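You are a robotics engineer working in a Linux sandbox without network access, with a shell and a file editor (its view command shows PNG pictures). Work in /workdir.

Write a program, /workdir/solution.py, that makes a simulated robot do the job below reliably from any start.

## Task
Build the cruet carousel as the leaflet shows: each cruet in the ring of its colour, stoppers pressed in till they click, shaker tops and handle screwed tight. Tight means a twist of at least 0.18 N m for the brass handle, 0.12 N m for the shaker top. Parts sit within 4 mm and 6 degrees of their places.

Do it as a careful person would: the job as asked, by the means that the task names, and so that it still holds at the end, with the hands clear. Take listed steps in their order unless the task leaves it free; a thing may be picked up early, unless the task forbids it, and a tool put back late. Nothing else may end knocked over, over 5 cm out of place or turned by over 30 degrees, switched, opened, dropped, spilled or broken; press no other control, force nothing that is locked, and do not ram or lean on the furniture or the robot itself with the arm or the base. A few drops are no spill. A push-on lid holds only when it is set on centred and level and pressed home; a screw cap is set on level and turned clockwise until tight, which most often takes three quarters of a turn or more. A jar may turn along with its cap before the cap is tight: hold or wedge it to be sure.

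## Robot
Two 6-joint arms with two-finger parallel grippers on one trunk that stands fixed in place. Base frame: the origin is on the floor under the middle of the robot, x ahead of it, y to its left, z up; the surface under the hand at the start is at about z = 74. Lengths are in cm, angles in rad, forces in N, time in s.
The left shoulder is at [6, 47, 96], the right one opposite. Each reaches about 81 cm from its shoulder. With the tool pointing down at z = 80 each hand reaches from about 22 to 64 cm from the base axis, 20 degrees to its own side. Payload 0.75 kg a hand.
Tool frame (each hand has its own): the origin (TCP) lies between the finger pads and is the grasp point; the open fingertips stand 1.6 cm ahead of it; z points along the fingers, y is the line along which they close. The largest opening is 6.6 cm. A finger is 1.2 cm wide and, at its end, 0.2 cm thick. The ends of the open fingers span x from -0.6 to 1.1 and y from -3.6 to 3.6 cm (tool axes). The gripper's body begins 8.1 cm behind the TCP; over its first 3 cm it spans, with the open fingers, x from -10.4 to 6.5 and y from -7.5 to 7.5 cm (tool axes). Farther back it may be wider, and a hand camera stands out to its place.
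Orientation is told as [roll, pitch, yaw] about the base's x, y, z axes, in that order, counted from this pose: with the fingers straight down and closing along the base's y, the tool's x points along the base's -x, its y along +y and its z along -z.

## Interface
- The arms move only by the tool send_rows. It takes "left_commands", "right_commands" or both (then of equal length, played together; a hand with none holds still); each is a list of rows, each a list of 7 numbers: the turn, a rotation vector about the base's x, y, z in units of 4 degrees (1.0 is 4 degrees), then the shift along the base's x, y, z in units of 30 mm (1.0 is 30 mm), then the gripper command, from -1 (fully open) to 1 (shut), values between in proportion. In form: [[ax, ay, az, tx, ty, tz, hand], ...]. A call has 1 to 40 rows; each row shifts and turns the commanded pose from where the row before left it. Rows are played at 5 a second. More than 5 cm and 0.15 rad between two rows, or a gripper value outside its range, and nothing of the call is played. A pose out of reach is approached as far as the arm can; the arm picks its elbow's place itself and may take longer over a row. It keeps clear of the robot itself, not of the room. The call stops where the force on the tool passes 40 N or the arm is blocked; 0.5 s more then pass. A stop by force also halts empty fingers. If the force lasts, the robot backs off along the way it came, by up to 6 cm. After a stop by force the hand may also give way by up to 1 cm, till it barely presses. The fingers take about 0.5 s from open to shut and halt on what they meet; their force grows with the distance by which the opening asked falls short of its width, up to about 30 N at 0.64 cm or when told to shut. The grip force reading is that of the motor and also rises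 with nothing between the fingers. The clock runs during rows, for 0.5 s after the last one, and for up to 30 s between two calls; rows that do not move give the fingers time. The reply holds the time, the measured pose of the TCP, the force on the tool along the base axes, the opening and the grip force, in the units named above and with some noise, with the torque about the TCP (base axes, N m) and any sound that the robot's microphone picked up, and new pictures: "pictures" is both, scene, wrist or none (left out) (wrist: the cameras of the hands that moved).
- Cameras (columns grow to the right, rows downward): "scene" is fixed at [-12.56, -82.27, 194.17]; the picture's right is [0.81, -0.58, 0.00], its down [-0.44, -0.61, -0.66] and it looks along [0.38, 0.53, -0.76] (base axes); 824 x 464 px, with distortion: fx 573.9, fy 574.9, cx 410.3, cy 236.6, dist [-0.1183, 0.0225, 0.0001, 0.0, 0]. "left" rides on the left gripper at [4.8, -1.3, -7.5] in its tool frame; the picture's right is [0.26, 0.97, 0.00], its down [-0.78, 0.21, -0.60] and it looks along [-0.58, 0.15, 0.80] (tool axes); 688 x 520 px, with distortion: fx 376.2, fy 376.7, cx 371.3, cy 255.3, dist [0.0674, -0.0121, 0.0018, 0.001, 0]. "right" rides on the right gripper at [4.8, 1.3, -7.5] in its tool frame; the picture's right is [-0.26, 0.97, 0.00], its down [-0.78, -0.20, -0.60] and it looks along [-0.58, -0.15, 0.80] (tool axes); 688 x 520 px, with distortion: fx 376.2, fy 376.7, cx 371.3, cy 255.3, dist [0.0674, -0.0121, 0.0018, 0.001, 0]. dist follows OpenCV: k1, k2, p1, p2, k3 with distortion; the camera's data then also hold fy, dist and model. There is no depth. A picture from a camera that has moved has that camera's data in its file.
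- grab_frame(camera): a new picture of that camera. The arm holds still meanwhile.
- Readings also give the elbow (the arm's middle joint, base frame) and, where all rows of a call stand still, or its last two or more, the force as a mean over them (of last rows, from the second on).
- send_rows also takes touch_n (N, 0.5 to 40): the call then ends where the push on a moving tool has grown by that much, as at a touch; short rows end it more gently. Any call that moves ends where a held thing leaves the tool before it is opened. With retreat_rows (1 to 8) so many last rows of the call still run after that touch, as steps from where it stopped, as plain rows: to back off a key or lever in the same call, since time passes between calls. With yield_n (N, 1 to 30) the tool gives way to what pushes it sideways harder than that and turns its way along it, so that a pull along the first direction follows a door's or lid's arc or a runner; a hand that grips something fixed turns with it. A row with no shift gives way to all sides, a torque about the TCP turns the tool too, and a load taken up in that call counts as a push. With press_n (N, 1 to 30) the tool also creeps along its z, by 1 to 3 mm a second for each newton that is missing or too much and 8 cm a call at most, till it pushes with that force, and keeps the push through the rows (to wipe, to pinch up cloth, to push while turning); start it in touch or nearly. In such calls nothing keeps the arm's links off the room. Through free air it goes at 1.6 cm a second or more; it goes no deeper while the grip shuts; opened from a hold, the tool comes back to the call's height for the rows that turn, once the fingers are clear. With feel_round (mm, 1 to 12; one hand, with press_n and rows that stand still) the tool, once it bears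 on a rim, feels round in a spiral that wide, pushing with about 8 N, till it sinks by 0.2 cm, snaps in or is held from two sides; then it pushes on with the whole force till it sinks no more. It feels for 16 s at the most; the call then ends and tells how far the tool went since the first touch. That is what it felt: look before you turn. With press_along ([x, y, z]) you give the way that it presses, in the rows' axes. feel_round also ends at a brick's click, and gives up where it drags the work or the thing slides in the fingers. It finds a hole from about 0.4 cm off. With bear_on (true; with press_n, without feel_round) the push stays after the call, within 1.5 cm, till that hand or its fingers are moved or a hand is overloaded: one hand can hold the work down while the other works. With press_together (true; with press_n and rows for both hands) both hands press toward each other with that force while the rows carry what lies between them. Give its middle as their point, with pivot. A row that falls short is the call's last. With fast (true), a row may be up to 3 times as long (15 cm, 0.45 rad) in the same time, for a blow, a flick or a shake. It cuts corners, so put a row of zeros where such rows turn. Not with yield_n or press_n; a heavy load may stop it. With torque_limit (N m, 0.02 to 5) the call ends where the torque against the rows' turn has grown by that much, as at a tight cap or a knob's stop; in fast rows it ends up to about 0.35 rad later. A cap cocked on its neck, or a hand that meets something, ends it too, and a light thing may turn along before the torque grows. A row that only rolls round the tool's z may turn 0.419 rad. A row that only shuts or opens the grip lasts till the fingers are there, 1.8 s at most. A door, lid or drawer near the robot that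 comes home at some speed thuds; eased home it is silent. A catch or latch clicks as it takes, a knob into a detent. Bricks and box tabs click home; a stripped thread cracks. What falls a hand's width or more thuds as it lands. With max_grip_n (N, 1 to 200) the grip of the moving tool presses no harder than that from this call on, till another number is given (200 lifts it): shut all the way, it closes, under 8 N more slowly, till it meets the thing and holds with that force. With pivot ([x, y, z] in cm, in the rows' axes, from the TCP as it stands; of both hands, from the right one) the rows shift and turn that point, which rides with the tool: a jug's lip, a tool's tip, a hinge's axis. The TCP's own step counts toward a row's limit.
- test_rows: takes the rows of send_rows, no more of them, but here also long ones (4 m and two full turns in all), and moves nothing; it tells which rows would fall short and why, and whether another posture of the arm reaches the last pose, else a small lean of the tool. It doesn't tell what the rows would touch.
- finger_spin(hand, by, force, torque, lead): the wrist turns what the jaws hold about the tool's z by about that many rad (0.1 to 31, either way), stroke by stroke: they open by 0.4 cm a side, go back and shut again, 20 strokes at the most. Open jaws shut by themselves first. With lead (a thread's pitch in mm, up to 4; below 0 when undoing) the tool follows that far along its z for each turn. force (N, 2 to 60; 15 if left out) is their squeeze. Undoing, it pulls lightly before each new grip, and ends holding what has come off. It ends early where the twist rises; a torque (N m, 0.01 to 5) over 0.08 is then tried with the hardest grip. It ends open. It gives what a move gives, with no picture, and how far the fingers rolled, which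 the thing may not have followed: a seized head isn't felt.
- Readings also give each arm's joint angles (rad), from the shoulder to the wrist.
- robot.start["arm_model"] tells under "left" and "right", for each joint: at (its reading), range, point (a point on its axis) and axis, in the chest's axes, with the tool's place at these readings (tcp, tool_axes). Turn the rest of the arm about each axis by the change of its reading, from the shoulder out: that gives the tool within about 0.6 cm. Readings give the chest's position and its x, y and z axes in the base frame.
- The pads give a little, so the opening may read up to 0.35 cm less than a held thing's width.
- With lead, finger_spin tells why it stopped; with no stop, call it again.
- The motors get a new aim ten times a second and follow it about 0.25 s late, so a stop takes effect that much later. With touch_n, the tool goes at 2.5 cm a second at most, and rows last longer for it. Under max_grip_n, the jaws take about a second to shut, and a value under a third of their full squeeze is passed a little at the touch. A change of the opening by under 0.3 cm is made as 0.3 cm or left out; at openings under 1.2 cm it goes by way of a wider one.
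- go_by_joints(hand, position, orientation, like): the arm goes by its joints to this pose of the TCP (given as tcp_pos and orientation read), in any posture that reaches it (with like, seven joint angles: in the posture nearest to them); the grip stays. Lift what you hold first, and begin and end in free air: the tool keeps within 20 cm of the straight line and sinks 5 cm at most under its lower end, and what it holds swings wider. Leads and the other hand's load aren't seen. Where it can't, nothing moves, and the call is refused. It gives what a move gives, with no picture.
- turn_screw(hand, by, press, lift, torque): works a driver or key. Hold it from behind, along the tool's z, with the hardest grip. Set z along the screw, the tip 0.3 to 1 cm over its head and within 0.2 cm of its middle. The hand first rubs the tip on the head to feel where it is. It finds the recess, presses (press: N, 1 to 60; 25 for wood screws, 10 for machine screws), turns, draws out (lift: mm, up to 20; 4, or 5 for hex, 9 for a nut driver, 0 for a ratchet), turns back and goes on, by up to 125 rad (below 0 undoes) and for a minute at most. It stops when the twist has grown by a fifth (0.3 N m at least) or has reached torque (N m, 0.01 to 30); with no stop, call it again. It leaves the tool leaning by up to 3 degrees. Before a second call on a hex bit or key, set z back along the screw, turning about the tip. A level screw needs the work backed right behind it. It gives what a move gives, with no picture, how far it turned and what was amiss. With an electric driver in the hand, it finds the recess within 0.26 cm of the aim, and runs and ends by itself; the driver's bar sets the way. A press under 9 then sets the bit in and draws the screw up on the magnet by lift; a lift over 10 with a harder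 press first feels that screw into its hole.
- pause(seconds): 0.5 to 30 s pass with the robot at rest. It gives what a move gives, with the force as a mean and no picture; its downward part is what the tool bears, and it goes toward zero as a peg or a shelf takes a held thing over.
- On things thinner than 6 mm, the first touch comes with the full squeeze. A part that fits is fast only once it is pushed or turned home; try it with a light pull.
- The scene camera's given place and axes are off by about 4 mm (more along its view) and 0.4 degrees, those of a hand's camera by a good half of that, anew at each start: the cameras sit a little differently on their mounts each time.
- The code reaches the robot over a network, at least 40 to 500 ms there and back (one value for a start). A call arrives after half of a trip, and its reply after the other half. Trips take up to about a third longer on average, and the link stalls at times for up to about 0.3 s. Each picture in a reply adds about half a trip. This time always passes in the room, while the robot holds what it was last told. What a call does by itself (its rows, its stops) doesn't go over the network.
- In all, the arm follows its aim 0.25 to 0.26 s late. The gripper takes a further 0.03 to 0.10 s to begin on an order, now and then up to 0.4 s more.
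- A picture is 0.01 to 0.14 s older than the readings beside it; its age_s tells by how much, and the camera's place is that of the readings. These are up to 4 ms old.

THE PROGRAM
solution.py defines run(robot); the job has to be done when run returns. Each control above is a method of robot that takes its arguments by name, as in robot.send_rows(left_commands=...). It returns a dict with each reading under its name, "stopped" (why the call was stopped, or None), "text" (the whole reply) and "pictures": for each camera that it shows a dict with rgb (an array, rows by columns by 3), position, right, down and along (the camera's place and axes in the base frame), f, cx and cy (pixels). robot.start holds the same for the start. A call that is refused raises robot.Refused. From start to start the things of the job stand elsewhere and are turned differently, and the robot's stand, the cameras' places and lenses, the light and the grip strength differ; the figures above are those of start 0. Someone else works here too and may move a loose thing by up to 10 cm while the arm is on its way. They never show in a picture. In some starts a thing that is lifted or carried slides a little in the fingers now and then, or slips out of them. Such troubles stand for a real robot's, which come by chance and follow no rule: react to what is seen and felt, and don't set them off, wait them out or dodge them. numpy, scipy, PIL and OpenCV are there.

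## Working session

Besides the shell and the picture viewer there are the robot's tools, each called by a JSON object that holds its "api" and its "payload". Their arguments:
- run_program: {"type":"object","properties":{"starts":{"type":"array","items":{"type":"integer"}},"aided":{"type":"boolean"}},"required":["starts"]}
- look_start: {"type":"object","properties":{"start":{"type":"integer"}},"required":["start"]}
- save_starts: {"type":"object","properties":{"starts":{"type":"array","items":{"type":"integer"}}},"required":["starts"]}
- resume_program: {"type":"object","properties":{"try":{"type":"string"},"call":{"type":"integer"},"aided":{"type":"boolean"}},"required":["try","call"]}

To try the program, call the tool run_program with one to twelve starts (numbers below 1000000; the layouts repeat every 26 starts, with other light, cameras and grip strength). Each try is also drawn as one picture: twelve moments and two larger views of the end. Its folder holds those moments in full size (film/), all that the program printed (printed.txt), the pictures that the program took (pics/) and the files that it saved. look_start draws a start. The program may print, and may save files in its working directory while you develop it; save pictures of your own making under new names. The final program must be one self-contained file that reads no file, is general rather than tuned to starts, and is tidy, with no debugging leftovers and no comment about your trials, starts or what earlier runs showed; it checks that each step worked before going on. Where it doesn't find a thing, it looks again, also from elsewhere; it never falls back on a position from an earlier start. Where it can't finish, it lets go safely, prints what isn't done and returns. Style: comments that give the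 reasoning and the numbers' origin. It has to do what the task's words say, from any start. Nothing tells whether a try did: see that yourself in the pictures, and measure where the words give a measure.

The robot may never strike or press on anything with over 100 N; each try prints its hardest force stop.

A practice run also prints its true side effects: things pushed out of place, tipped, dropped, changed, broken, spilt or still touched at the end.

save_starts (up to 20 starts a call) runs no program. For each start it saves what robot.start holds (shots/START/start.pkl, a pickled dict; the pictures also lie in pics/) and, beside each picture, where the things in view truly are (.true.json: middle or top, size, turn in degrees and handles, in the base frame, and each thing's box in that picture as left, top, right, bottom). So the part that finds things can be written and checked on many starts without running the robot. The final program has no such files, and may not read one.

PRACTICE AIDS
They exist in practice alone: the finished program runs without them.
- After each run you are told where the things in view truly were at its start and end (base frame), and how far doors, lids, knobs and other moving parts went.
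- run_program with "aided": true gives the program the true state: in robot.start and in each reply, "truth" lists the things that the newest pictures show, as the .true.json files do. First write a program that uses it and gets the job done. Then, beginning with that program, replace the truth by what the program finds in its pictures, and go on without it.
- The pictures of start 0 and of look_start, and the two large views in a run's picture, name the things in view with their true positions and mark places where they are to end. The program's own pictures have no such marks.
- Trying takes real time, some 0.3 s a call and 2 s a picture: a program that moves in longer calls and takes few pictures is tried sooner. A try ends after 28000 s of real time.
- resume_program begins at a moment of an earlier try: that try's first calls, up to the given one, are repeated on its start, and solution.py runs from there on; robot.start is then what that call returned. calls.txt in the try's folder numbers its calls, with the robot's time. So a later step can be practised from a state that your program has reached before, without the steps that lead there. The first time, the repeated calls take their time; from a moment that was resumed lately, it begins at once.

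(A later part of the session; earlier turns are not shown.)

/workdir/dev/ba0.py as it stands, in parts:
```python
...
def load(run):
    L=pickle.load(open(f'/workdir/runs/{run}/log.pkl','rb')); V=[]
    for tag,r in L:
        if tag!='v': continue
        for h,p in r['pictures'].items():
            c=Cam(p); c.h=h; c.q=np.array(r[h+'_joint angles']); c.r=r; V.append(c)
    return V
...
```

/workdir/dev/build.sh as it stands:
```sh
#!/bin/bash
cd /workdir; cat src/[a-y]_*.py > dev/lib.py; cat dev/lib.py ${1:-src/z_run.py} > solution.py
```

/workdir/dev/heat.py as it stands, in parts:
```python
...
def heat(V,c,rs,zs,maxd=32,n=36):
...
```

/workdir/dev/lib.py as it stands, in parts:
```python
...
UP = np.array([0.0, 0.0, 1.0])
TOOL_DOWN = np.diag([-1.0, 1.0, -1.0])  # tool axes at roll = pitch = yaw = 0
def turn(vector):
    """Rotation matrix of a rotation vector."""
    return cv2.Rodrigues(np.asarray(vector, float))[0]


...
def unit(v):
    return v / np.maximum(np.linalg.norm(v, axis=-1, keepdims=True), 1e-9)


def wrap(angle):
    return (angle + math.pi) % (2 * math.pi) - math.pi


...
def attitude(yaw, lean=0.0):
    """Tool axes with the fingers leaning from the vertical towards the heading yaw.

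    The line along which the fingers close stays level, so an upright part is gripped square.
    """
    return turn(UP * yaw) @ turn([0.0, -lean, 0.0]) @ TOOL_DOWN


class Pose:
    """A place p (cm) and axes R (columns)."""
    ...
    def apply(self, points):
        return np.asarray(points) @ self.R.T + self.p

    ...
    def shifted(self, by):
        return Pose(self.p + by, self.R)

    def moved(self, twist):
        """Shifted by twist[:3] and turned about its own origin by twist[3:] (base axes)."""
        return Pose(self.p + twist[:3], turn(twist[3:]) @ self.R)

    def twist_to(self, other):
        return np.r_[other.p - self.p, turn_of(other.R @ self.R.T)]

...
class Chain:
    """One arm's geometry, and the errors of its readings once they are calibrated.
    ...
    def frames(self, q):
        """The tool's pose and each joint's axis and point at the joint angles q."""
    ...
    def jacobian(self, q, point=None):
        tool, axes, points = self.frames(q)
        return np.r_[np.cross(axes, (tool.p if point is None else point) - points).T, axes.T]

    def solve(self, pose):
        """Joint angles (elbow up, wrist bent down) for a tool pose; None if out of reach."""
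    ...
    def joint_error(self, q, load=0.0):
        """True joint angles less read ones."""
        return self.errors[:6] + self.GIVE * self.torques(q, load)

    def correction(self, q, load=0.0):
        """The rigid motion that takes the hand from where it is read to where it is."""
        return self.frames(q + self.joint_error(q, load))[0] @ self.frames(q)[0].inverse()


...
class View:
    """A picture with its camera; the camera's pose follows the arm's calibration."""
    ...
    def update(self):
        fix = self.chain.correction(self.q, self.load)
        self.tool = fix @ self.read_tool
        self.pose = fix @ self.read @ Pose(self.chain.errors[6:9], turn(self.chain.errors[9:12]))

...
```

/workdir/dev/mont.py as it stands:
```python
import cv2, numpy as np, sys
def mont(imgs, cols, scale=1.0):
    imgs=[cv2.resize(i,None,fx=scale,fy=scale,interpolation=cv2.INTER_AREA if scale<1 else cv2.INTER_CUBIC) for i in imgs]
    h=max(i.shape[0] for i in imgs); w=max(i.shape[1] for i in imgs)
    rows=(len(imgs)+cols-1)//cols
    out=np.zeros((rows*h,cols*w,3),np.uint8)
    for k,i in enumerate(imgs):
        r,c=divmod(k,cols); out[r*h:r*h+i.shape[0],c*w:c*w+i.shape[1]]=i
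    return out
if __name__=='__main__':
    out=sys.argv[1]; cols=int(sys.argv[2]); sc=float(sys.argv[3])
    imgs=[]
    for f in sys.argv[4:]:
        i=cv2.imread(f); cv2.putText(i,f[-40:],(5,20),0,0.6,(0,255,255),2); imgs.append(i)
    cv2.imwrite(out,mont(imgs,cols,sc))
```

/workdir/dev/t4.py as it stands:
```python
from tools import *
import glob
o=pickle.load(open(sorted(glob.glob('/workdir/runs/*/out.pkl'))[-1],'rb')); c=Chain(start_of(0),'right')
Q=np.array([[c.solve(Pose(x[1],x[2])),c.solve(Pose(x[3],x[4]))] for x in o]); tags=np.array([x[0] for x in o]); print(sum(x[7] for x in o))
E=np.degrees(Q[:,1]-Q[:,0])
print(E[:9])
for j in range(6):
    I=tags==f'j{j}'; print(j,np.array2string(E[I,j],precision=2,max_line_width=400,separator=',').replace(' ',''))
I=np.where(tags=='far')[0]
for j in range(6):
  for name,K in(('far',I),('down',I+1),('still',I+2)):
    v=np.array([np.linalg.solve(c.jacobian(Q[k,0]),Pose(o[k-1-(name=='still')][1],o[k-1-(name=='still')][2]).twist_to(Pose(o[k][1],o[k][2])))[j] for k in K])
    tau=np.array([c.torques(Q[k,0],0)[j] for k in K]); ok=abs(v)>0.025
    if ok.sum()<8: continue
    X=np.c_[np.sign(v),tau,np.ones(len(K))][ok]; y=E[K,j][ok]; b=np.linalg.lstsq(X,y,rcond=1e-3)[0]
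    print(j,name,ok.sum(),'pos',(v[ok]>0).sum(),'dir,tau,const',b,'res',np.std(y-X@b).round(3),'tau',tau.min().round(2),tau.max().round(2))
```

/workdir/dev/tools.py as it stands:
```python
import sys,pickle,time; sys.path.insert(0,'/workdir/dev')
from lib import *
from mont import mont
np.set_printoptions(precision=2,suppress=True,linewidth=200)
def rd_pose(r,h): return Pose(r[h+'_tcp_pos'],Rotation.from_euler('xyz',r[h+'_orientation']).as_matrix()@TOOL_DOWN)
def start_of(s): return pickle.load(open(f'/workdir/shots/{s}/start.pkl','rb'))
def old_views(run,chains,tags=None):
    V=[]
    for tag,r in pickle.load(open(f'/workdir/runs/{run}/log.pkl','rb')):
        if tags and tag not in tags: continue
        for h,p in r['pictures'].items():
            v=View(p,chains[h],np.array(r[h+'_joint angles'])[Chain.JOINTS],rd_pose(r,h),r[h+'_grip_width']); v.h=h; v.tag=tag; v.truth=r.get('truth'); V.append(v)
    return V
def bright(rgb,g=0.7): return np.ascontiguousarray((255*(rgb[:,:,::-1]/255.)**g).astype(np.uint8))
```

```bash
cd /workdir/dev; cat >> t4.py <<'E'
print('-----')
for j in(0,2,3,5):
    I=np.where(tags==f'j{j}')[0][:20]
    print('sweep',j)
    for k in I: print(np.degrees(Q[k,1]-Q[k-1,1]),'dp mm',10*(o[k][3]-o[k-1][3]),'cmd',10*(o[k][1]-o[k-1][1]))
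E
python3 t4.py | sed -n '/-----/,$p' | tr -s ' ' | awk 'NR<=44 || (NR>44 && NR<58) || (NR>65 && NR<78)'
```

```text
-----
sweep 0
[ 0.13 -0.02 0.04 -0. -0.01 0.01] dp mm [-0.8 0.7 0. ] cmd [-0.84 0.94 0. ]
[ 0.12 -0.05 0.06 0.17 -0.01 -0.25] dp mm [-1.2 1. 0.1] cmd [-0.84 0.94 0. ]
[ 0.06 0. 0.24 0.01 -0.35 -0.06] dp mm [-0.4 0.4 -1.1] cmd [-0.84 0.94 0. ]
[ 0.19 0.01 0.13 0.04 -0.03 0.11] dp mm [-1.6 0.9 -0.8] cmd [-0.85 0.93 0. ]
[ 0.16 0.03 0.04 -0.05 -0.07 0.24] dp mm [-0.8 0.9 -0.4] cmd [-0.85 0.93 0. ]
[-0. 0.01 -0.01 0.18 0. -0.26] dp mm [-0.3 0.4 0. ] cmd [-0.85 0.93 0. ]
[ 0.22 -0.01 -0.01 0.03 0.02 -0.14] dp mm [-1.3 1.4 0.1] cmd [-0.85 0.93 0. ]
[ 0.09 0.07 -0.1 -0.02 0.15 0.1 ] dp mm [-0.5 0.5 -0.1] cmd [-0.86 0.93 0. ]
[ 0.35 -0.08 0.14 -0.07 -0.06 0.04] dp mm [-2.2 1.7 -0.1] cmd [-0.86 0.92 0. ]
[ 0.09 0.01 0.01 -0.16 -0.01 0.17] dp mm [-0.2 0.2 -0.1] cmd [-0.86 0.92 0. ]
[ 0.07 0.04 -0.07 0.11 0.02 -0.22] dp mm [-0.4 0.8 0. ] cmd [-0.86 0.92 0. ]
[ 0.06 -0. 0.01 0.01 -0. -0.06] dp mm [-0.4 0.4 0. ] cmd [-0.87 0.92 0. ]
[0. 0. 0. 0. 0. 0.] dp mm [0. 0. 0.] cmd [ 0.87 -0.92 0. ]
[-0.05 0.05 -0.07 0.04 0.14 -0.18] dp mm [ 0.1 -0.3 -0.1] cmd [ 0.86 -0.92 0. ]
[-0.07 -0.03 0.03 0.2 0.17 -0.06] dp mm [-0.5 -0.5 0. ] cmd [ 0.86 -0.92 0. ]
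[-0.15 0. 0.01 -0.07 -0.02 0.06] dp mm [ 1. -1.1 -0.1] cmd [ 0.86 -0.92 0. ]
[-0.18 0.02 -0.05 0.02 0.03 -0.07] dp mm [ 1.1 -1. 0.1] cmd [ 0.86 -0.93 0. ]
[-0.09 -0. -0.02 0.02 0.02 -0.1 ] dp mm [ 0.5 -0.5 0.1] cmd [ 0.85 -0.93 0. ]
[-0.03 0.01 -0. -0.2 -0.01 0.42] dp mm [ 0.6 -0.6 -0.1] cmd [ 0.85 -0.93 0. ]
[-0.04 0.02 -0.03 -0.06 0.01 -0.01] dp mm [ 0.4 -0.3 0. ] cmd [ 0.85 -0.93 0. ]
sweep 2
[ 0.01 0.01 -0.04 -0. 0.14 0.02] dp mm [-0.3 -0.1 0. ] cmd [-0.59 -0.52 -0.84]
[-0.01 0. -0. 0.03 0. -0.14] dp mm [0. 0. 0.] cmd [-0.59 -0.53 -0.84]
[ 0.02 -0.06 0.56 -0.09 -0.44 0.18] dp mm [-1. -1. -2.3] cmd [-0.59 -0.53 -0.83]
[-0.03 0.01 -0.01 0.17 0.22 -0.24] dp mm [-0.7 -0.3 -0.2] cmd [-0.59 -0.53 -0.83]
[ 0.01 -0.01 0.01 -0.11 -0. -0.04] dp mm [ 0.1 -0.2 0. ] cmd [-0.59 -0.53 -0.83]
[ 0.01 0.01 0.16 -0.02 0.06 0.13] dp mm [-0.8 -0.7 -1. ] cmd [-0.59 -0.53 -0.83]
[-0.02 0.01 0.08 0.12 0.03 0.03] dp mm [-0.5 -0.2 -0.5] cmd [-0.6 -0.53 -0.83]
[ 0.04 0.01 0.15 0.01 0.01 -0.02] dp mm [-0.9 -0.3 -0.9] cmd [-0.6 -0.53 -0.82]
[-0.01 -0.03 0.2 -0.16 -0.05 -0.09] dp mm [-0.3 -1. -0.8] cmd [-0.6 -0.54 -0.82]
[ 0.02 -0.05 0.17 0.04 -0.07 0.11] dp mm [-0.7 -0.2 -0.5] cmd [-0.6 -0.54 -0.82]
[-0.05 0.03 0.11 0.08 0.09 -0.09] dp mm [-0.6 -0.7 -0.9] cmd [-0.6 -0.54 -0.82]
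[ 0.03 -0. 0.34 -0.07 -0.16 0.07] dp mm [-1. -0.8 -1.7] cmd [-0.6 -0.54 -0.82]
[-0.06 0.01 0.01 0.09 0.26 -0.1 ] dp mm [-0.6 -0.8 -0.3] cmd [0.6 0.54 0.82]
[-0.01 -0.01 0.02 0. -0.01 -0.01] dp mm [ 0. -0.1 0. ] cmd [0.6 0.54 0.82]
[ 0.06 0.01 -0.25 -0.08 0.07 0.1 ] dp mm [0.7 0.9 1.2] cmd [0.6 0.54 0.82]
[-0.01 0.01 -0.1 0. 0.09 -0.01] dp mm [0.2 0.1 0.4] cmd [0.6 0.54 0.82]
[ 0. -0.05 -0.13 -0.01 -0.06 0. ] dp mm [0.7 0.6 1.1] cmd [0.6 0.53 0.82]
[ 0.01 0.05 -0.15 -0.09 0.16 0.17] dp mm [0.3 0. 0.3] cmd [0.6 0.53 0.83]
[ 0.01 0.01 -0.09 -0. -0.38 -0.05] dp mm [1.3 1.2 0.6] cmd [0.59 0.53 0.83]
[ 0. -0.01 -0.03 -0. -0.07 0.01] dp mm [0.3 0.3 0.3] cmd [0.59 0.53 0.83]
sweep 3
[-0.03 -0.05 0.15 0.05 0.08 0.34] dp mm [-0.7 -0.7 -0.4] cmd [-0.3 0.33 -0. ]
[0. 0. 0. 0. 0. 0.] dp mm [0. 0. 0.] cmd [-0.3 0.33 -0. ]
[-0. -0.01 -0.01 -0. 0.02 0. ] dp mm [0. 0. 0.1] cmd [-0.3 0.33 -0. ]
[ 0.01 0.01 -0.02 -0. 0.01 0.01] dp mm [0. 0.1 0. ] cmd [-0.3 0.33 0. ]
[-0.02 -0.04 0.03 0.76 -0. -0.47] dp mm [-1.5 1.5 0.2] cmd [-0.3 0.33 0. ]
[ 0.02 -0.02 0.03 0.03 -0.02 0.17] dp mm [-0.2 0.1 0. ] cmd [-0.3 0.33 0. ]
[-0.01 -0.01 0.02 0. -0.01 -0.01] dp mm [ 0. -0.1 0. ] cmd [-0.29 0.33 0. ]
[-0.01 0.01 -0.01 0.1 -0. 0.11] dp mm [-0.1 0.2 0. ] cmd [-0.29 0.33 0.01]
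[0. 0. 0. 0. 0. 0.] dp mm [0. 0. 0.] cmd [-0.29 0.33 0.01]
[-0.03 -0. 0.01 0.09 -0.01 0.15] dp mm [0. 0. 0.] cmd [-0.29 0.33 0.01]
[ 0.02 0.02 -0.01 0.46 -0.03 -0.17] dp mm [-0.9 1.2 -0.1] cmd [-0.29 0.33 0.01]
[-0.03 0.02 -0.04 0.41 0.02 -0.25] dp mm [-0.5 0.8 0.1] cmd [-0.29 0.33 0.01]
[-0. -0.01 -0.01 -0. 0.02 0. ] dp mm [0. 0. 0.1] cmd [ 0.29 -0.33 -0.01]
[-0.01 0.01 -0.03 0. 0.02 -0.01] dp mm [0.1 0. 0.1] cmd [0. 0. 0.]
[ 0.05 0.07 -0.09 -0.32 0.13 0.67] dp mm [ 0.3 -0.4 -0.2] cmd [0. 0. 0.]
[ 0.02 -0.07 0.08 0.03 0.11 0.17] dp mm [-0.7 -0.3 0.1] cmd [0. 0. 0.]
[-0.01 0.01 -0.03 0. 0.02 -0.01] dp mm [0.1 0. 0.1] cmd [0. 0. 0.]
[-0.02 0.02 -0.07 0.23 -0.07 0.03] dp mm [0.1 0.8 0.3] cmd [0. 0. 0.]
[ 0.01 -0.01 0.02 -0. -0.01 0.01] dp mm [-0.1 0. 0. ] cmd [0. 0. 0.]
[-0.01 -0.01 0.03 0. -0.02 -0.01] dp mm [ 0. -0.1 -0.1] cmd [0. 0. 0.]
[-0.04 0.02 -0.02 0.11 0.11 0.07] dp mm [-0.2 -0.2 -0.1] cmd [0. 0. 0.]
[ 0.01 -0.04 0.06 -0. -0.02 0.01] dp mm [-0.2 -0.1 0. ] cmd [0. 0. 0.]
[-0.01 0.01 0.04 -0.27 -0.35 1.26] dp mm [ 1.3 0. -0.1] cmd [0. 0. 0.]
[-0.02 -0.02 0.04 0.14 0.03 -0.09] dp mm [-0.4 0. -0.1] cmd [0. 0. 0.]
[-0. -0.01 0.02 0.03 -0.01 -0.13] dp mm [-0.1 0. 0. ] cmd [0. 0. 0.]
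```

```bash
cd /workdir
cat > src/g_arm.py <<'E'


FULL_OPENING = 6.6
WRIST_REACH = 59.2  # shoulder to wrist; the arm is straight at 60.6, and steers badly just before


class Arm:
    """Moves one hand to true poses, in spite of reading errors and joint friction."""

    # A joint follows its command only once that leads by this much (its friction over its stiffness).
    PLAY = np.radians([0.2, 0.65, 0.25, 0.2, 0.25, 0.3])

    def __init__(self, link, side):
        self.link, self.side = link, side
        self.chain = Chain(link.reply, side)
        self.slack = np.zeros(6)  # how far each joint's command is thought to lead it
        self.grip = -1.0
        self.load = 0.0

    def reading(self, name):
        return self.link.reply[self.side + "_" + name]

    @property
    def opening(self):
        return float(self.reading("grip_width"))

    def read_pose(self):
        return Pose(self.reading("tcp_pos"), Rotation.from_euler("xyz", self.reading("orientation")).as_matrix() @ TOOL_DOWN)

    def joints(self):
        """Read joint angles, sharpened by the tool's pose, which is told more finely."""
        q = np.array(self.reading("joint angles"))[Chain.JOINTS]
        miss = self.chain.frames(q)[0].twist_to(self.read_pose())
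        J = self.chain.jacobian(q) * np.array([1, 1, 1, 20, 20, 20])[:, None]
        return q + np.linalg.solve(J.T @ J + 0.5 * np.eye(6), J.T @ (miss * [1, 1, 1, 20, 20, 20]))

    def pose(self):
        return self.chain.correction(self.joints(), self.load) @ self.read_pose()

    def bearing(self, point):
        """The heading from the shoulder to a point."""
        return math.atan2(point[1] - self.chain.shoulder[1], point[0] - self.chain.shoulder[0])

    def reach_left(self, pose):
        """How much nearer than its limit the wrist is for this pose (cm)."""
        wrist = pose.p - pose.R[:, 2] * np.linalg.norm(self.chain.tool.p - self.chain.points[4])
        return WRIST_REACH - np.linalg.norm(wrist - self.chain.shoulder)

    def joints_for(self, pose):
        """The joint readings at which the hand truly has this pose; None if it can't."""
        q = self.chain.solve(pose) if self.reach_left(pose) > -0.9 else None
        if q is None:
            return None
        q = q - self.chain.joint_error(q, self.load)
        inside = (q > self.chain.limits[:, 0] + 0.04) & (q < self.chain.limits[:, 1] - 0.04)
        return q if inside.all() and q[4] > 0.12 else None

    def way(self, start, goal, pace):
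        """Poses a row apart from start to goal, with gentle ends and at most pace cm a row.

        The way bends round the shoulder, so it is in reach if both its ends are.
        """
        centre = self.chain.shoulder * [1, 1, 0]
        swing = wrap(self.bearing(goal.p) - self.bearing(start.p))
        back = turn(-UP * swing)
        twist = start.twist_to(Pose(back @ (goal.p - centre) + centre, back @ goal.R))
        rows = max(np.linalg.norm(goal.p - start.p) / pace, (np.linalg.norm(twist[3:]) + abs(swing)) / 0.12)
        ramp = min(2, int(rows / 2))
        steps = np.r_[np.arange(1, ramp + 1) / (ramp + 1), np.ones(max(1, math.ceil(rows - ramp)))]
        steps = np.r_[steps, steps[:ramp][::-1]]
        poses = []
        for share in np.cumsum(steps) / steps.sum():
            R = turn(UP * swing * share)
            poses.append(Pose(centre - R @ centre, R) @ start.moved(twist * share))
        return poses

    def rows_for(self, poses):
        """Rows that take the hand through poses, each joint's command leading it by its play.

        Returns them with the joint angles and the slack planned for their end.
        """
        q, slack = self.joints(), self.slack
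        command = self.chain.frames(q + slack)[0]
        rows = []
        for pose in poses:
            aim = self.joints_for(pose)
            if aim is None:
                raise Trouble("the %s hand can't reach %s" % (self.side, np.round(pose.p, 1)))
            # A joint that has hardly anything to do is left in its friction.
            urge = np.clip(np.abs(aim - q) / np.radians(0.12) - 0.25, 0, 1)
            slack = slack + urge * (np.sign(aim - q) * self.PLAY - slack)
            q, target = aim, self.chain.frames(aim + slack)[0]
            twist = command.twist_to(target)
            pieces = math.ceil(max(np.linalg.norm(twist[:3]) / 4.9, np.linalg.norm(twist[3:]) / 0.147, 1e-9))
            rows += [row(twist / pieces, self.grip)] * pieces
            command = target
        return rows, q, slack

    def follow(self, poses, rest=0, **options):
        before = self.joints()
        rows, aim, slack = self.rows_for(poses)
        self.link.send({self: rows + [row(np.zeros(6), self.grip)] * rest}, **options)
        now = self.joints()
        self.slack = np.where(np.abs(now - before) > 2 * self.PLAY, slack,
                              np.clip(aim + slack - now, -self.PLAY, self.PLAY))

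    def move(self, *goals, pace=4.0, **options):
        poses = [self.pose()]
        for goal in goals:
            poses += self.way(poses[-1], goal, pace)
        self.follow(poses[1:], **options)

    def settle(self, goal, within=0.05, height=0.12, point=np.zeros(3), tries=6):
        """Nudges the hand until a point that rides with it (tool axes) is this near its goal, across and in height."""
        for attempt in range(tries + 1):
            now = self.pose()
            miss = goal.apply(point) - now.apply(point)
            if (math.hypot(miss[0], miss[1]) < within and abs(miss[2]) < height
                    and np.linalg.norm(now.twist_to(goal)[3:]) < 0.02):
                return True
            if attempt < tries:
                self.move(goal, pace=1.5)
        return False

    def set_opening(self, width, **options):
        self.grip = float(np.clip(1 - 2 * width / FULL_OPENING, -1, 1))
        self.link.send({self: [row(np.zeros(6), self.grip)]}, **options)

    def look(self):
        picture = self.link.call("grab_frame", camera=self.side)["pictures"][self.side]
        return View(picture, self.chain, self.joints(), self.read_pose(), self.opening, self.load)


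def row(twist, grip):
    """A row of send_rows: turns count in 4 degrees, shifts in 3 cm."""
    return [float(x) for x in np.r_[np.degrees(twist[3:]) / 4, twist[:3] / 3, grip]]


class Trouble(Exception):
    """A step did not go as planned."""


class Link:
    """The line to the robot; keeps the newest readings."""

    def __init__(self, robot):
        self.robot = robot
        self.reply = dict(robot.start)

    def call(self, name, **arguments):
        answer = getattr(self.robot, name)(**arguments)
        self.reply.update(answer)
        return answer

    def send(self, rows_by_arm, **options):
        """Plays rows, 40 at a call, for one hand or both; ends early where a call is stopped."""
        length = max(len(rows) for rows in rows_by_arm.values())
        for first in range(0, length, 40):
            commands = {arm.side + "_commands": (rows + [row(np.zeros(6), arm.grip)] * (length - len(rows)))[first:first + 40]
                        for arm, rows in rows_by_arm.items()}
            if self.call("send_rows", **commands, **options)["stopped"]:
                break
E
cat > dev/devrun.py <<'E'

import pickle, os, time
np.set_printoptions(precision=2,suppress=True,linewidth=200)
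VIEWS=[]
def keep(v,tag,side):
    VIEWS.append(dict(tag=tag,side=side,rgb=v.rgb,read=(v.read.p,v.read.R),focal=v.focal,centre=v.centre,dist=v.dist,q=v.q,tool=(v.read_tool.p,v.read_tool.R),opening=v.opening,load=v.load,errors=v.chain.errors.copy()))
    return v
def dump(): pickle.dump(VIEWS,open('views.pkl','wb'))
def say(arm,tag=''):
    r=arm.link.reply
    print(f"{tag} t={r['t']:.0f} {arm.side[0]} p={arm.pose().p} F={arm.reading('wrist_force')} T={arm.reading('ft_torque')} w={arm.opening} gf={arm.reading('finger_force')} stop={r['stopped']}",[l for l in r['text'].split('\n') if not l.startswith(('left_','right_','chest','t:')) and 'joints allow' not in l and l!=r['stopped']] or '')
def cam_at(arm,target,dist,yaw,lean):
    R=attitude(yaw,lean); return Pose(np.array(target)-R@(np.array([4.8,1.3 if arm.side=='right' else -1.3,-7.5])+dist*unit(np.array([-4.8,-1.3 if arm.side=='right' else 1.3,10.]))),R)
E
cat > dev/ex4.py <<'E'
def run(robot):
    link=Link(robot); A={h:Arm(link,h) for h in('left','right')}
    E=pickle.load(open('/workdir/dev/cal0.pkl','rb'))[0]
    for h in A: A[h].chain.errors=E[h]
    print(robot.grab_frame(camera='left').keys())
    jobs=[('right',[(33,-30.2,76),(34,-37,75.5),(38,-35,75.5),(42,-36.5,75.5),(41,-30.3,78),(49.3,-30.3,77.5),(49.3,-37.7,78),(56,-31.3,79.5),(57.3,-37.7,79.5),(53.6,-49,75.5),(45.5,-11.8,80)]),
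          ('left',[(31,24,75.5),(41.7,27.2,75),(48,28.5,78),(47.7,12.8,76)])]
    for h,targets in jobs:
        a=A[h]
        for T in targets:
            for dy,lean,d in((-.9,0,15),(0,0,15),(.9,0,15),(-.6,.45,17),(.5,.45,17)):
                g=cam_at(a,T,d,a.bearing(T)+dy,lean)
                zmin=85.5 if (h=='right' and T[0]>40 and T[1]>-45) or T[0]==48 else 80.5 if T[0]<35 or T[1]>20 or T[1]<-45 else 83.5
                while g.p[2]<zmin: d+=0.5; g=cam_at(a,T,d,a.bearing(T)+dy,lean)
                if a.joints_for(g) is None: print('no',T); continue
                up=max(a.pose().p[2],g.p[2],87); P=a.pose()
                mid=[x for x in(P.shifted(UP*(up-P.p[2])),g.shifted(UP*(up-g.p[2]))) if a.joints_for(x) is not None]
                a.move(*mid,g); es=[]
                for i in range(4):
                    e=a.pose().twist_to(g); es.append(f'{10*np.hypot(*e[:2]):.1f}/{10*e[2]:.1f}/{np.degrees(np.linalg.norm(e[3:])):.1f}')
                    if i<3: a.move(g,pace=1.5)
                print(' '.join(es),link.reply['stopped'],'reach' in link.reply['text'])
                keep(a.look(),str(T),h)
        a.move(a.pose().shifted([-5,0,8]),Pose([30,-35 if h=='right' else 35,100],attitude(0)))
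    dump()
E
cat dev/devrun.py dev/ex4.py > /tmp/r.py; dev/build.sh /tmp/r.py
```

```text
(no output)
```

{"api": "run_program", "payload": {"starts": [0], "aided": true}}

```text
start 0: the program ran to its end; ended at 554 s after 378 calls; force stops 0; side effects: none; picture: runs/007_start0/film.png
truly, at the start (base frame, cm): carousel foot middle [45.5, -11.8, 78.6], turned 74.0 degrees; ball cage middle [53.6, -49.0, 75.4], turned -90.0 degrees; steel ball middle [31.0, 28.3, 75.5], turned -91.0 degrees; steel ball middle [30.9, 23.7, 75.5], turned -91.0 degrees; steel ball middle [30.8, 19.1, 75.5], turned -91.0 degrees; steel ball middle [34.8, 26.9, 75.5], turned -64.0 degrees; steel ball middle [30.7, 9.9, 75.5], turned -91.0 degrees; steel ball middle [30.6, 5.3, 75.5], turned -91.0 degrees; bamboo platter middle [47.7, 12.8, 76.1], turned -91.0 degrees; brass collar middle [41.7, 27.2, 74.9], turned -39.0 degrees; soy bottle middle [56.0, -31.3, 78.3], turned -126.0 degrees; vinegar bottle middle [57.3, -37.7, 78.3], turned -90.0 degrees; chilli pot middle [49.3, -30.3, 76.9], turned -90.0 degrees; chilli pot lid middle [33.0, -30.2, 75.9], turned -89.0 degrees; salt shaker middle [49.3, -37.7, 77.5], turned -90.0 degrees; pepper shaker middle [41.0, -30.3, 77.5], turned -90.0 degrees
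truly, at the end (base frame, cm): carousel foot middle [45.5, -11.8, 78.6], turned 74.0 degrees; ball cage middle [53.6, -49.0, 75.4], turned -90.0 degrees; steel ball middle [31.0, 28.3, 75.5], turned -91.0 degrees; steel ball middle [30.9, 23.7, 75.5], turned -91.0 degrees; steel ball middle [30.8, 19.1, 75.5], turned -91.0 degrees; steel ball middle [34.8, 26.9, 75.5], turned -64.0 degrees; steel ball middle [30.7, 9.9, 75.5], turned -91.0 degrees; steel ball middle [30.6, 5.3, 75.5], turned -91.0 degrees; bamboo platter middle [47.7, 12.8, 76.1], turned -91.0 degrees; brass collar middle [41.7, 27.2, 74.9], turned -39.0 degrees; soy bottle middle [56.0, -31.3, 78.3], turned -126.0 degrees; vinegar bottle middle [57.3, -37.7, 78.3], turned -90.0 degrees; chilli pot middle [49.3, -30.3, 76.9], turned -90.0 degrees; chilli pot lid middle [33.0, -30.2, 75.9], turned -89.0 degrees; salt shaker middle [49.3, -37.7, 77.5], turned -90.0 degrees; pepper shaker middle [41.0, -30.3, 77.5], turned -90.0 degrees
2 1.7/-0.9/0.6 None False
2.0/-1.5/1.4 1.4/0.3/0.3 0.7/1.2/0.6 2.4/0.7/0.7 None False
1.7/5.0/1.8 1.2/2.8/0.3 0.3/0.6/0.2 1.8/0.3/0.6 None False
0.4/-3.9/1.8 1.2/-1.4/0.3 1.0/0.4/0.6 1.1/1.6/0.4 None False
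1.9/-1.6/1.4 0.7/3.5/0.5 1.5/6.5/0.5 1.5/0.1/0.6 None False
1.9/-6.9/2.3 0.6/2.0/0.6 0.6/1.6/0.5 0.5/-0.1/0.4 None False
1.0/-2.9/1.9 0.4/1.4/0.6 0.8/1.0/0.5 1.8/0.2/0.3 None False
1.3/-2.0/2.0 1.4/4.5/0.6 0.7/-0.6/0.4 1.0/0.0/0.3 None False
1.2/-5.5/1.2 3.1/1.3/0.5 2.7/3.5/0.3 2.4/3.2/0.5 None False
1.2/-2.4/1.1 1.5/2.8/0.4 1.9/1.7/0.7 2.2/0.3/0.5 None False
0.8/-5.5/1.8 1.6/0.1/0.5 0.5/1.0/0.1 0.2/1.1/0.2 None False
0.6/-0.5/1.4 2.4/1.7/0.5 1.0/0.2/0.3 2.6/0.8/0.8 None False
0.5/-3.8/2.1 1.2/2.7/0.5 0.2/0.8/0.4 1.3/-1.7/0.4 None False
2.1/-3.2/1.3 1.1/0.5/0.3 0.3/0.7/0.1 0.1/0.6/0.2 None False
1.1/-2.0/1.0 1.4/1.9/0.4 1.9/1.1/0.6 1.7/0.3/0.2 None False
0.8/-1.4/1.6 2.0/2.0/0.3 0.5/-0.3/0.4 0.8/-0.7/0.3 None False
3.2/-0.4/1.4 1.2/1.0/0.5 1.5/0.9/0.0 0.4/-0.2/0.2 None False
0.8/1.4/1.3 1.8/5.0/0.6 1.5/0.8/0.2 1.1/0.7/0.2 None False
1.7/-6.0/1.5 1.9/-0.0/0.2 2.3/1.4/0.5 2.0/1.5/0.6 None False
1.3/-0.2/1.2 1.6/2.3/0.5 1.2/5.2/0.4 2.0/1.6/0.6 None False
2.3/-6.1/2.4 1.6/2.0/0.8 0.8/-0.1/0.4 0.7/-0.3/0.2 None False
0.8/-3.1/1.5 1.1/1.3/0.4 0.5/1.0/0.6 0.7/0.2/0.1 None False
2.6/-3.6/1.9 1.0/1.2/0.4 1.1/0.7/0.4 0.5/0.2/0.2 None False
1.8/-1.0/1.0 0.9/1.6/0.3 0.3/0.4/0.4 2.9/0.4/0.6 None False
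1.8/-1.8/0.8 1.7/2.1/0.7 0.5/2.1/0.4 1.4/0.5/0.3 None False
1.4/-3.0/1.7 1.7/0.2/0.4 1.0/-0.5/0.5 2.5/0.9/0.6 None False
2.9/-2.9/1.2 1.2/1.1/0.2 0.7/1.5/0.5 1.4/-0.2/0.4 None False
1.4/2.5/1.6 1.5/2.2/0.4 0.7/0.7/0.1 3.0/0.3/0.7 None False
5.1/-2.5/1.4 2.2/2.9/0.4 2.8/2.3/0.6 1.9/0.6/0.3 None False
2.3/-4.5/1.0 2.7/0.5/0.5 2.6/1.3/0.5 0.5/1.8/0.1 None False
1.1/-0.7/1.5 1.2/0.2/0.2 1.2/0.1/0.2 0.8/0.2/0.1 None False
0.2/-1.0/1.2 2.2/0.1/0.3 1.3/1.5/0.5 0.5/-0.1/0.3 None False
2.5/3.5/1.6 1.9/1.9/0.4 0.7/0.3/0.2 1.4/-0.7/0.3 None False
1.1/-2.2/1.1 2.3/0.4/0.3 3.0/0.5/0.7 2.2/1.7/0.6 None False
2.9/-0.5/1.1 1.3/3.1/0.2 0.9/-0.8/0.2 0.6/-0.0/0.2 None False
2.4/-4.3/1.7 0.9/0.3/0.3 0.0/0.9/0.2 0.7/1.2/0.4 None False
0.7/-0.9/1.1 1.4/1.0/0.5 1.6/2.1/0.3 1.6/-0.4/0.2 None False
0.5/1.5/1.7 1.0/6.1/0.7 1.3/0.3/0.3 1.6/-0.4/0.6 None False
0.7/-6.4/1.6 1.8/1.5/0.3 2.9/2.0/0.5 2.2/-0.9/0.6 None False
0.3/0.0/1.0 2.4/5.3/0.4 2.0/3.0/0.8 3.7/-3.0/1.0 None False
3.0/-8.6/1.9 2.9/0.0/0.6 1.2/1.5/0.3 3.5/3.0/0.8 None False
2.3/-4.5/1.8 1.7/2.4/0.6 2.8/4.2/1.2 2.3/2.1/0.6 None False
```

```bash
cd /workdir; cat > dev/ex5.py <<'E'
def run(robot):
    link=Link(robot); a=Arm(link,'right'); out=[]
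    a.move(Pose([44,-15,88],attitude(0.7,0.2)))
    S={'c':np.zeros(6)}
    def play(offs,tag):
        rows=[]
        for o in offs:
            o=np.array(o,float); rows.append(row(o-S['c'],-1)); S['c']=o
        link.send({a:rows}); P=a.read_pose()
        out.append((tag,S['c'].copy(),P.p,P.R,a.joints(),a.reading('wrist_force'),a.reading('ft_torque')))
    rng=np.random.default_rng(0)
    z=np.r_[0,0,1,0,0,0.]; y=np.r_[-.64,.77,0,0,0,0.]; x=np.r_[.77,.64,0,0,0,0.]
    play([-z*1,-z*2],'pre')
    for i in range(20): play([S['c']-z*0.03],'z')
    play([S['c']+y*1],'pre')
    for i in range(20): play([S['c']+y*0.03],'y')
    c=S['c'].copy()
    for i in range(10): play([c+z*1.,c+z*2,c+z*2,c+z*1.3,c+z*.6,c],'rep')
    for i in range(14):
        d=np.r_[rng.uniform(-.15,.15,3),0,0,0]; play([c+d+(z+y*.4)*k for k in(1,2,2,1.3,.6,0)],'off')
    J=a.chain.jacobian(a.joints()); b=J@(Arm.PLAY*[1,1,-1,1,1,1])
    for i in range(14):
        d=np.r_[rng.uniform(-.15,.15,3),0,0,0]; play([c+d+b*k for k in(2.2,2.2,-1.9,-1.9,1.6,1.6,-1.3,-1.3,1,1,-.7,-.7,0)],'deg')
    for i in range(14):
        d=np.r_[rng.uniform(-.15,.15,3),0,0,0]; play([c+d+z*k for k in(1,2,2,1.3,.6,0)],'vert')
    pickle.dump(out,open('out.pkl','wb'))
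E
cat dev/devrun.py dev/ex5.py > /tmp/r.py; dev/build.sh /tmp/r.py
```

```text
(no output)
```

{"api": "run_program", "payload": {"starts": [0,9], "aided": true}}

```text
start 0: the program ran to its end; ended at 160 s after 95 calls; force stops 0; side effects: none; picture: runs/008_start0/film.png
truly, at the start (base frame, cm): carousel foot middle [45.5, -11.8, 78.6], turned 74.0 degrees; ball cage middle [53.6, -49.0, 75.4], turned -90.0 degrees; steel ball middle [31.0, 28.3, 75.5], turned -91.0 degrees; steel ball middle [30.9, 23.7, 75.5], turned -91.0 degrees; steel ball middle [30.8, 19.1, 75.5], turned -91.0 degrees; steel ball middle [34.8, 26.9, 75.5], turned -64.0 degrees; steel ball middle [30.7, 9.9, 75.5], turned -91.0 degrees; steel ball middle [30.6, 5.3, 75.5], turned -91.0 degrees; bamboo platter middle [47.7, 12.8, 76.1], turned -91.0 degrees; brass collar middle [41.7, 27.2, 74.9], turned -39.0 degrees; soy bottle middle [56.0, -31.3, 78.3], turned -126.0 degrees; vinegar bottle middle [57.3, -37.7, 78.3], turned -90.0 degrees; chilli pot middle [49.3, -30.3, 76.9], turned -90.0 degrees; chilli pot lid middle [33.0, -30.2, 75.9], turned -89.0 degrees; salt shaker middle [49.3, -37.7, 77.5], turned -90.0 degrees; pepper shaker middle [41.0, -30.3, 77.5], turned -90.0 degrees
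truly, at the end (base frame, cm): carousel foot middle [45.5, -11.8, 78.6], turned 74.0 degrees; ball cage middle [53.6, -49.0, 75.4], turned -90.0 degrees; steel ball middle [31.0, 28.3, 75.5], turned -91.0 degrees; steel ball middle [30.9, 23.7, 75.5], turned -91.0 degrees; steel ball middle [30.8, 19.1, 75.5], turned -91.0 degrees; steel ball middle [34.8, 26.9, 75.5], turned -64.0 degrees; steel ball middle [30.7, 9.9, 75.5], turned -91.0 degrees; steel ball middle [30.6, 5.3, 75.5], turned -91.0 degrees; bamboo platter middle [47.7, 12.8, 76.1], turned -91.0 degrees; brass collar middle [41.7, 27.2, 74.9], turned -39.0 degrees; soy bottle middle [56.0, -31.3, 78.3], turned -126.0 degrees; vinegar bottle middle [57.3, -37.7, 78.3], turned -90.0 degrees; chilli pot middle [49.3, -30.3, 76.9], turned -90.0 degrees; chilli pot lid middle [33.0, -30.2, 75.9], turned -89.0 degrees; salt shaker middle [49.3, -37.7, 77.5], turned -90.0 degrees; pepper shaker middle [41.0, -30.3, 77.5], turned -90.0 degrees

start 9: the program ran to its end; ended at 177 s after 95 calls; force stops 0; side effects: none; picture: runs/008_start9/film.png
truly, at the start (base frame, cm): carousel foot middle [57.4, -5.2, 78.6], turned -170.0 degrees; ball cage middle [68.6, -44.0, 75.4], turned -90.0 degrees; steel ball middle [46.3, 33.0, 75.5], turned -90.0 degrees; steel ball middle [50.3, 22.1, 75.5], turned -49.0 degrees; steel ball middle [46.3, 23.8, 75.5], turned -90.0 degrees; steel ball middle [46.3, 19.2, 75.5], turned -90.0 degrees; steel ball middle [46.3, 14.6, 75.5], turned -90.0 degrees; steel ball middle [46.3, 10.0, 75.5], turned -90.0 degrees; bamboo platter middle [63.3, 17.7, 76.1], turned -90.0 degrees; brass collar middle [61.2, 34.1, 74.9], turned 150.0 degrees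; soy bottle middle [71.6, -27.2, 78.3], turned -2.0 degrees; vinegar bottle middle [72.3, -32.7, 78.3], turned -90.0 degrees; chilli pot middle [63.0, -23.4, 76.9], turned 42.0 degrees; chilli pot lid middle [53.2, -33.6, 75.9], turned 160.0 degrees; salt shaker middle [53.3, -48.4, 77.5], turned 32.0 degrees; pepper shaker middle [56.0, -25.3, 77.5], turned -90.0 degrees
truly, at the end (base frame, cm): carousel foot middle [57.4, -5.2, 78.6], turned -170.0 degrees; ball cage middle [68.6, -44.0, 75.4], turned -90.0 degrees; steel ball middle [46.3, 33.0, 75.5], turned -90.0 degrees; steel ball middle [50.3, 22.1, 75.5], turned -49.0 degrees; steel ball middle [46.3, 23.8, 75.5], turned -90.0 degrees; steel ball middle [46.3, 19.2, 75.5], turned -90.0 degrees; steel ball middle [46.3, 14.6, 75.5], turned -90.0 degrees; steel ball middle [46.3, 10.0, 75.5], turned -90.0 degrees; bamboo platter middle [63.3, 17.7, 76.1], turned -90.0 degrees; brass collar middle [61.2, 34.1, 74.9], turned 150.0 degrees; soy bottle middle [71.6, -27.2, 78.3], turned -2.0 degrees; vinegar bottle middle [72.3, -32.7, 78.3], turned -90.0 degrees; chilli pot middle [63.0, -23.4, 76.9], turned 42.0 degrees; chilli pot lid middle [53.2, -33.6, 75.9], turned 160.0 degrees; salt shaker middle [53.3, -48.4, 77.5], turned 32.0 degrees; pepper shaker middle [56.0, -25.3, 77.5], turned -90.0 degrees
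```

```bash
cd /workdir/dev; cat > t5.py <<'E'
from tools import *
import glob
B=np.array([[.77,.64,0],[-.64,.77,0],[0,0,1]])
for f in sorted(glob.glob('/workdir/runs/*/out.pkl'))[-2:]:
    o=pickle.load(open(f,'rb')); print(f)
    tags=np.array([x[0] for x in o]); c=np.array([x[1][:3] for x in o]); p=np.array([x[2] for x in o]); q=np.degrees([x[4] for x in o])
    e=10*(p-c-(p[0]-c[0]))@B.T
    for t,k in(('z',2),('y',1)):
        I=np.where(tags==t)[0]; d=10*(p[I]-p[I-1])@B.T
        for m in range(3): print(t,m,' '.join(f'{x:4.1f}' for x in d[:,m]))
    for t in('rep','off','deg','vert'):
        I=tags==t; print(t,'mean',e[I].mean(0),'std',e[I].std(0),'q std',q[I].std(0))
        if t in('rep','vert'):
          for m in range(3): print('   ',' '.join(f'{x:4.1f}' for x in e[I,m]))
E
python3 t5.py
```

```text
/workdir/runs/008_start0/out.pkl
z 0 -0.4 -0.4  0.0  0.1 -0.1  0.2 -0.1 -0.1  0.0  0.3  0.0  0.1  0.0 -0.1 -0.2  0.5 -0.1 -0.1  0.1 -0.1
z 1 -0.3  0.0  0.0 -0.1 -0.1  0.1 -0.0 -0.1  0.0 -0.1  0.0 -0.1 -0.1 -0.1  0.2 -0.0 -0.1  0.1 -0.1 -0.0
z 2 -0.9 -2.0 -0.1 -0.1 -0.1 -0.3 -0.2 -0.1 -0.1 -0.5 -0.1 -0.2 -0.5 -0.1 -0.8 -0.1 -0.2 -0.2 -0.1 -0.2
y 0  0.0 -0.1 -0.1 -0.0  0.3 -0.1 -0.1 -0.1  0.1 -0.0 -0.3 -0.1 -0.1 -0.1  0.0  0.0 -0.1  0.1 -0.0  0.0
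y 1  0.0  0.1 -0.1  0.4  0.2  0.2  0.1 -0.0  0.4  0.3  1.8  0.1  0.1 -0.0  0.0  0.5 -0.0  0.7  0.1  0.0
y 2 -0.1 -0.1 -0.1 -0.1 -0.1 -0.1 -0.2 -0.2 -0.2 -0.1  0.0 -0.2 -0.1 -0.1 -0.1 -0.3 -0.1 -0.3 -0.1 -0.1
rep mean [ 0.04 -2.08  0.47] std [0.49 0.42 0.51] q std [0.05 0.1  0.15 0.01 0.09 0.06]
    -0.3 -0.4 -0.0  0.5  0.6  0.5 -0.5  0.6 -0.7  0.2
    -2.9 -2.9 -1.8 -1.8 -1.8 -1.8 -1.9 -2.0 -1.9 -1.9
     0.8  0.9  1.4  0.4  0.1  0.9  0.4 -0.2 -0.3  0.3
off mean [-0.36 -0.87  0.69] std [0.54 0.45 0.46] q std [0.15 0.18 0.26 0.05 0.2  0.19]
deg mean [-3.18 -2.76 -7.92] std [0.73 0.89 0.92] q std [0.16 0.18 0.33 0.08 0.32 0.2 ]
vert mean [ 0.67 -3.1   2.13] std [0.4  0.84 0.45] q std [0.07 0.22 0.28 0.03 0.23 0.11]
     0.9  0.4  0.8  0.4  0.5  0.5  0.9  0.7  1.4  0.3  0.3  1.4 -0.1  0.9
    -3.5 -2.1 -4.0 -4.0 -3.9 -1.5 -2.8 -2.3 -3.9 -3.9 -2.1 -4.1 -2.8 -2.6
     1.8  1.7  2.1  1.4  3.1  2.3  2.3  2.1  2.2  2.7  2.3  2.3  2.2  1.4
/workdir/runs/008_start9/out.pkl
z 0 -0.2 -0.5 -0.1  0.0  0.4 -0.2 -0.0 -0.1 -0.1  0.3 -0.1 -0.1 -0.1 -0.5 -0.1  0.2 -0.1  0.1 -0.0 -0.1
z 1 -0.1 -0.3 -0.0  0.0  0.0  0.1  0.1 -0.1 -0.0 -0.1 -0.0  0.1 -0.0  0.0 -0.1  0.1 -0.1  0.0  0.1 -0.1
z 2 -0.5 -1.3 -0.2 -0.2 -0.3 -0.3 -0.2 -0.7 -0.2 -0.2 -0.3 -0.6 -0.2 -0.5 -0.2 -0.5 -0.1 -0.4 -0.1 -0.2
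y 0 -0.3  0.0  0.0  0.0 -0.1  0.2 -0.1 -0.4 -0.2 -0.1  0.5  0.0 -0.1  0.0 -0.1 -0.3 -0.0  0.0 -0.1 -0.1
y 1  0.1  0.0  0.0  0.0  0.1 -0.1  0.1  1.1  0.1 -0.0  1.1  0.0  0.1  0.0  0.1  0.9  0.1  0.5  0.1  1.0
y 2 -1.0 -0.1 -0.2 -0.1 -0.1 -0.1 -0.1 -0.1 -0.2 -0.1  0.0 -0.2 -0.1 -0.1 -0.1 -0.2 -0.1  0.0 -0.1 -0.1
rep mean [ 0.23 -1.39 -0.16] std [0.44 0.16 0.36] q std [0.03 0.09 0.14 0.06 0.09 0.1 ]
     0.3  0.0 -0.3  0.1  0.6  0.6  1.0 -0.0 -0.6  0.6
    -1.6 -1.6 -1.5 -1.5 -1.3 -1.2 -1.2 -1.2 -1.5 -1.3
     0.4  0.2 -0.7  0.0 -0.6 -0.5 -0.2 -0.4  0.2  0.0
off mean [-0.43  0.19  0.32] std [0.29 0.4  0.5 ] q std [0.12 0.14 0.22 0.03 0.24 0.14]
deg mean [-4.81 -0.98 -8.98] std [1.05 0.53 0.77] q std [0.13 0.23 0.27 0.07 0.19 0.16]
vert mean [-2.16 -0.86  0.64] std [0.56 1.   0.58] q std [0.04 0.23 0.32 0.02 0.23 0.05]
    -1.9 -1.2 -0.8 -2.5 -2.4 -3.3 -2.3 -2.4 -2.3 -2.4 -2.1 -2.2 -2.1 -2.2
    -1.5  0.9 -0.9 -1.2 -2.3 -0.2 -0.9 -0.6 -2.3 -2.0 -0.1 -1.6  0.0  0.7
     0.6  1.1 -0.0  0.5  0.4  1.5  0.2 -0.4 -0.0  0.9  1.7  0.5  0.9  1.1
```

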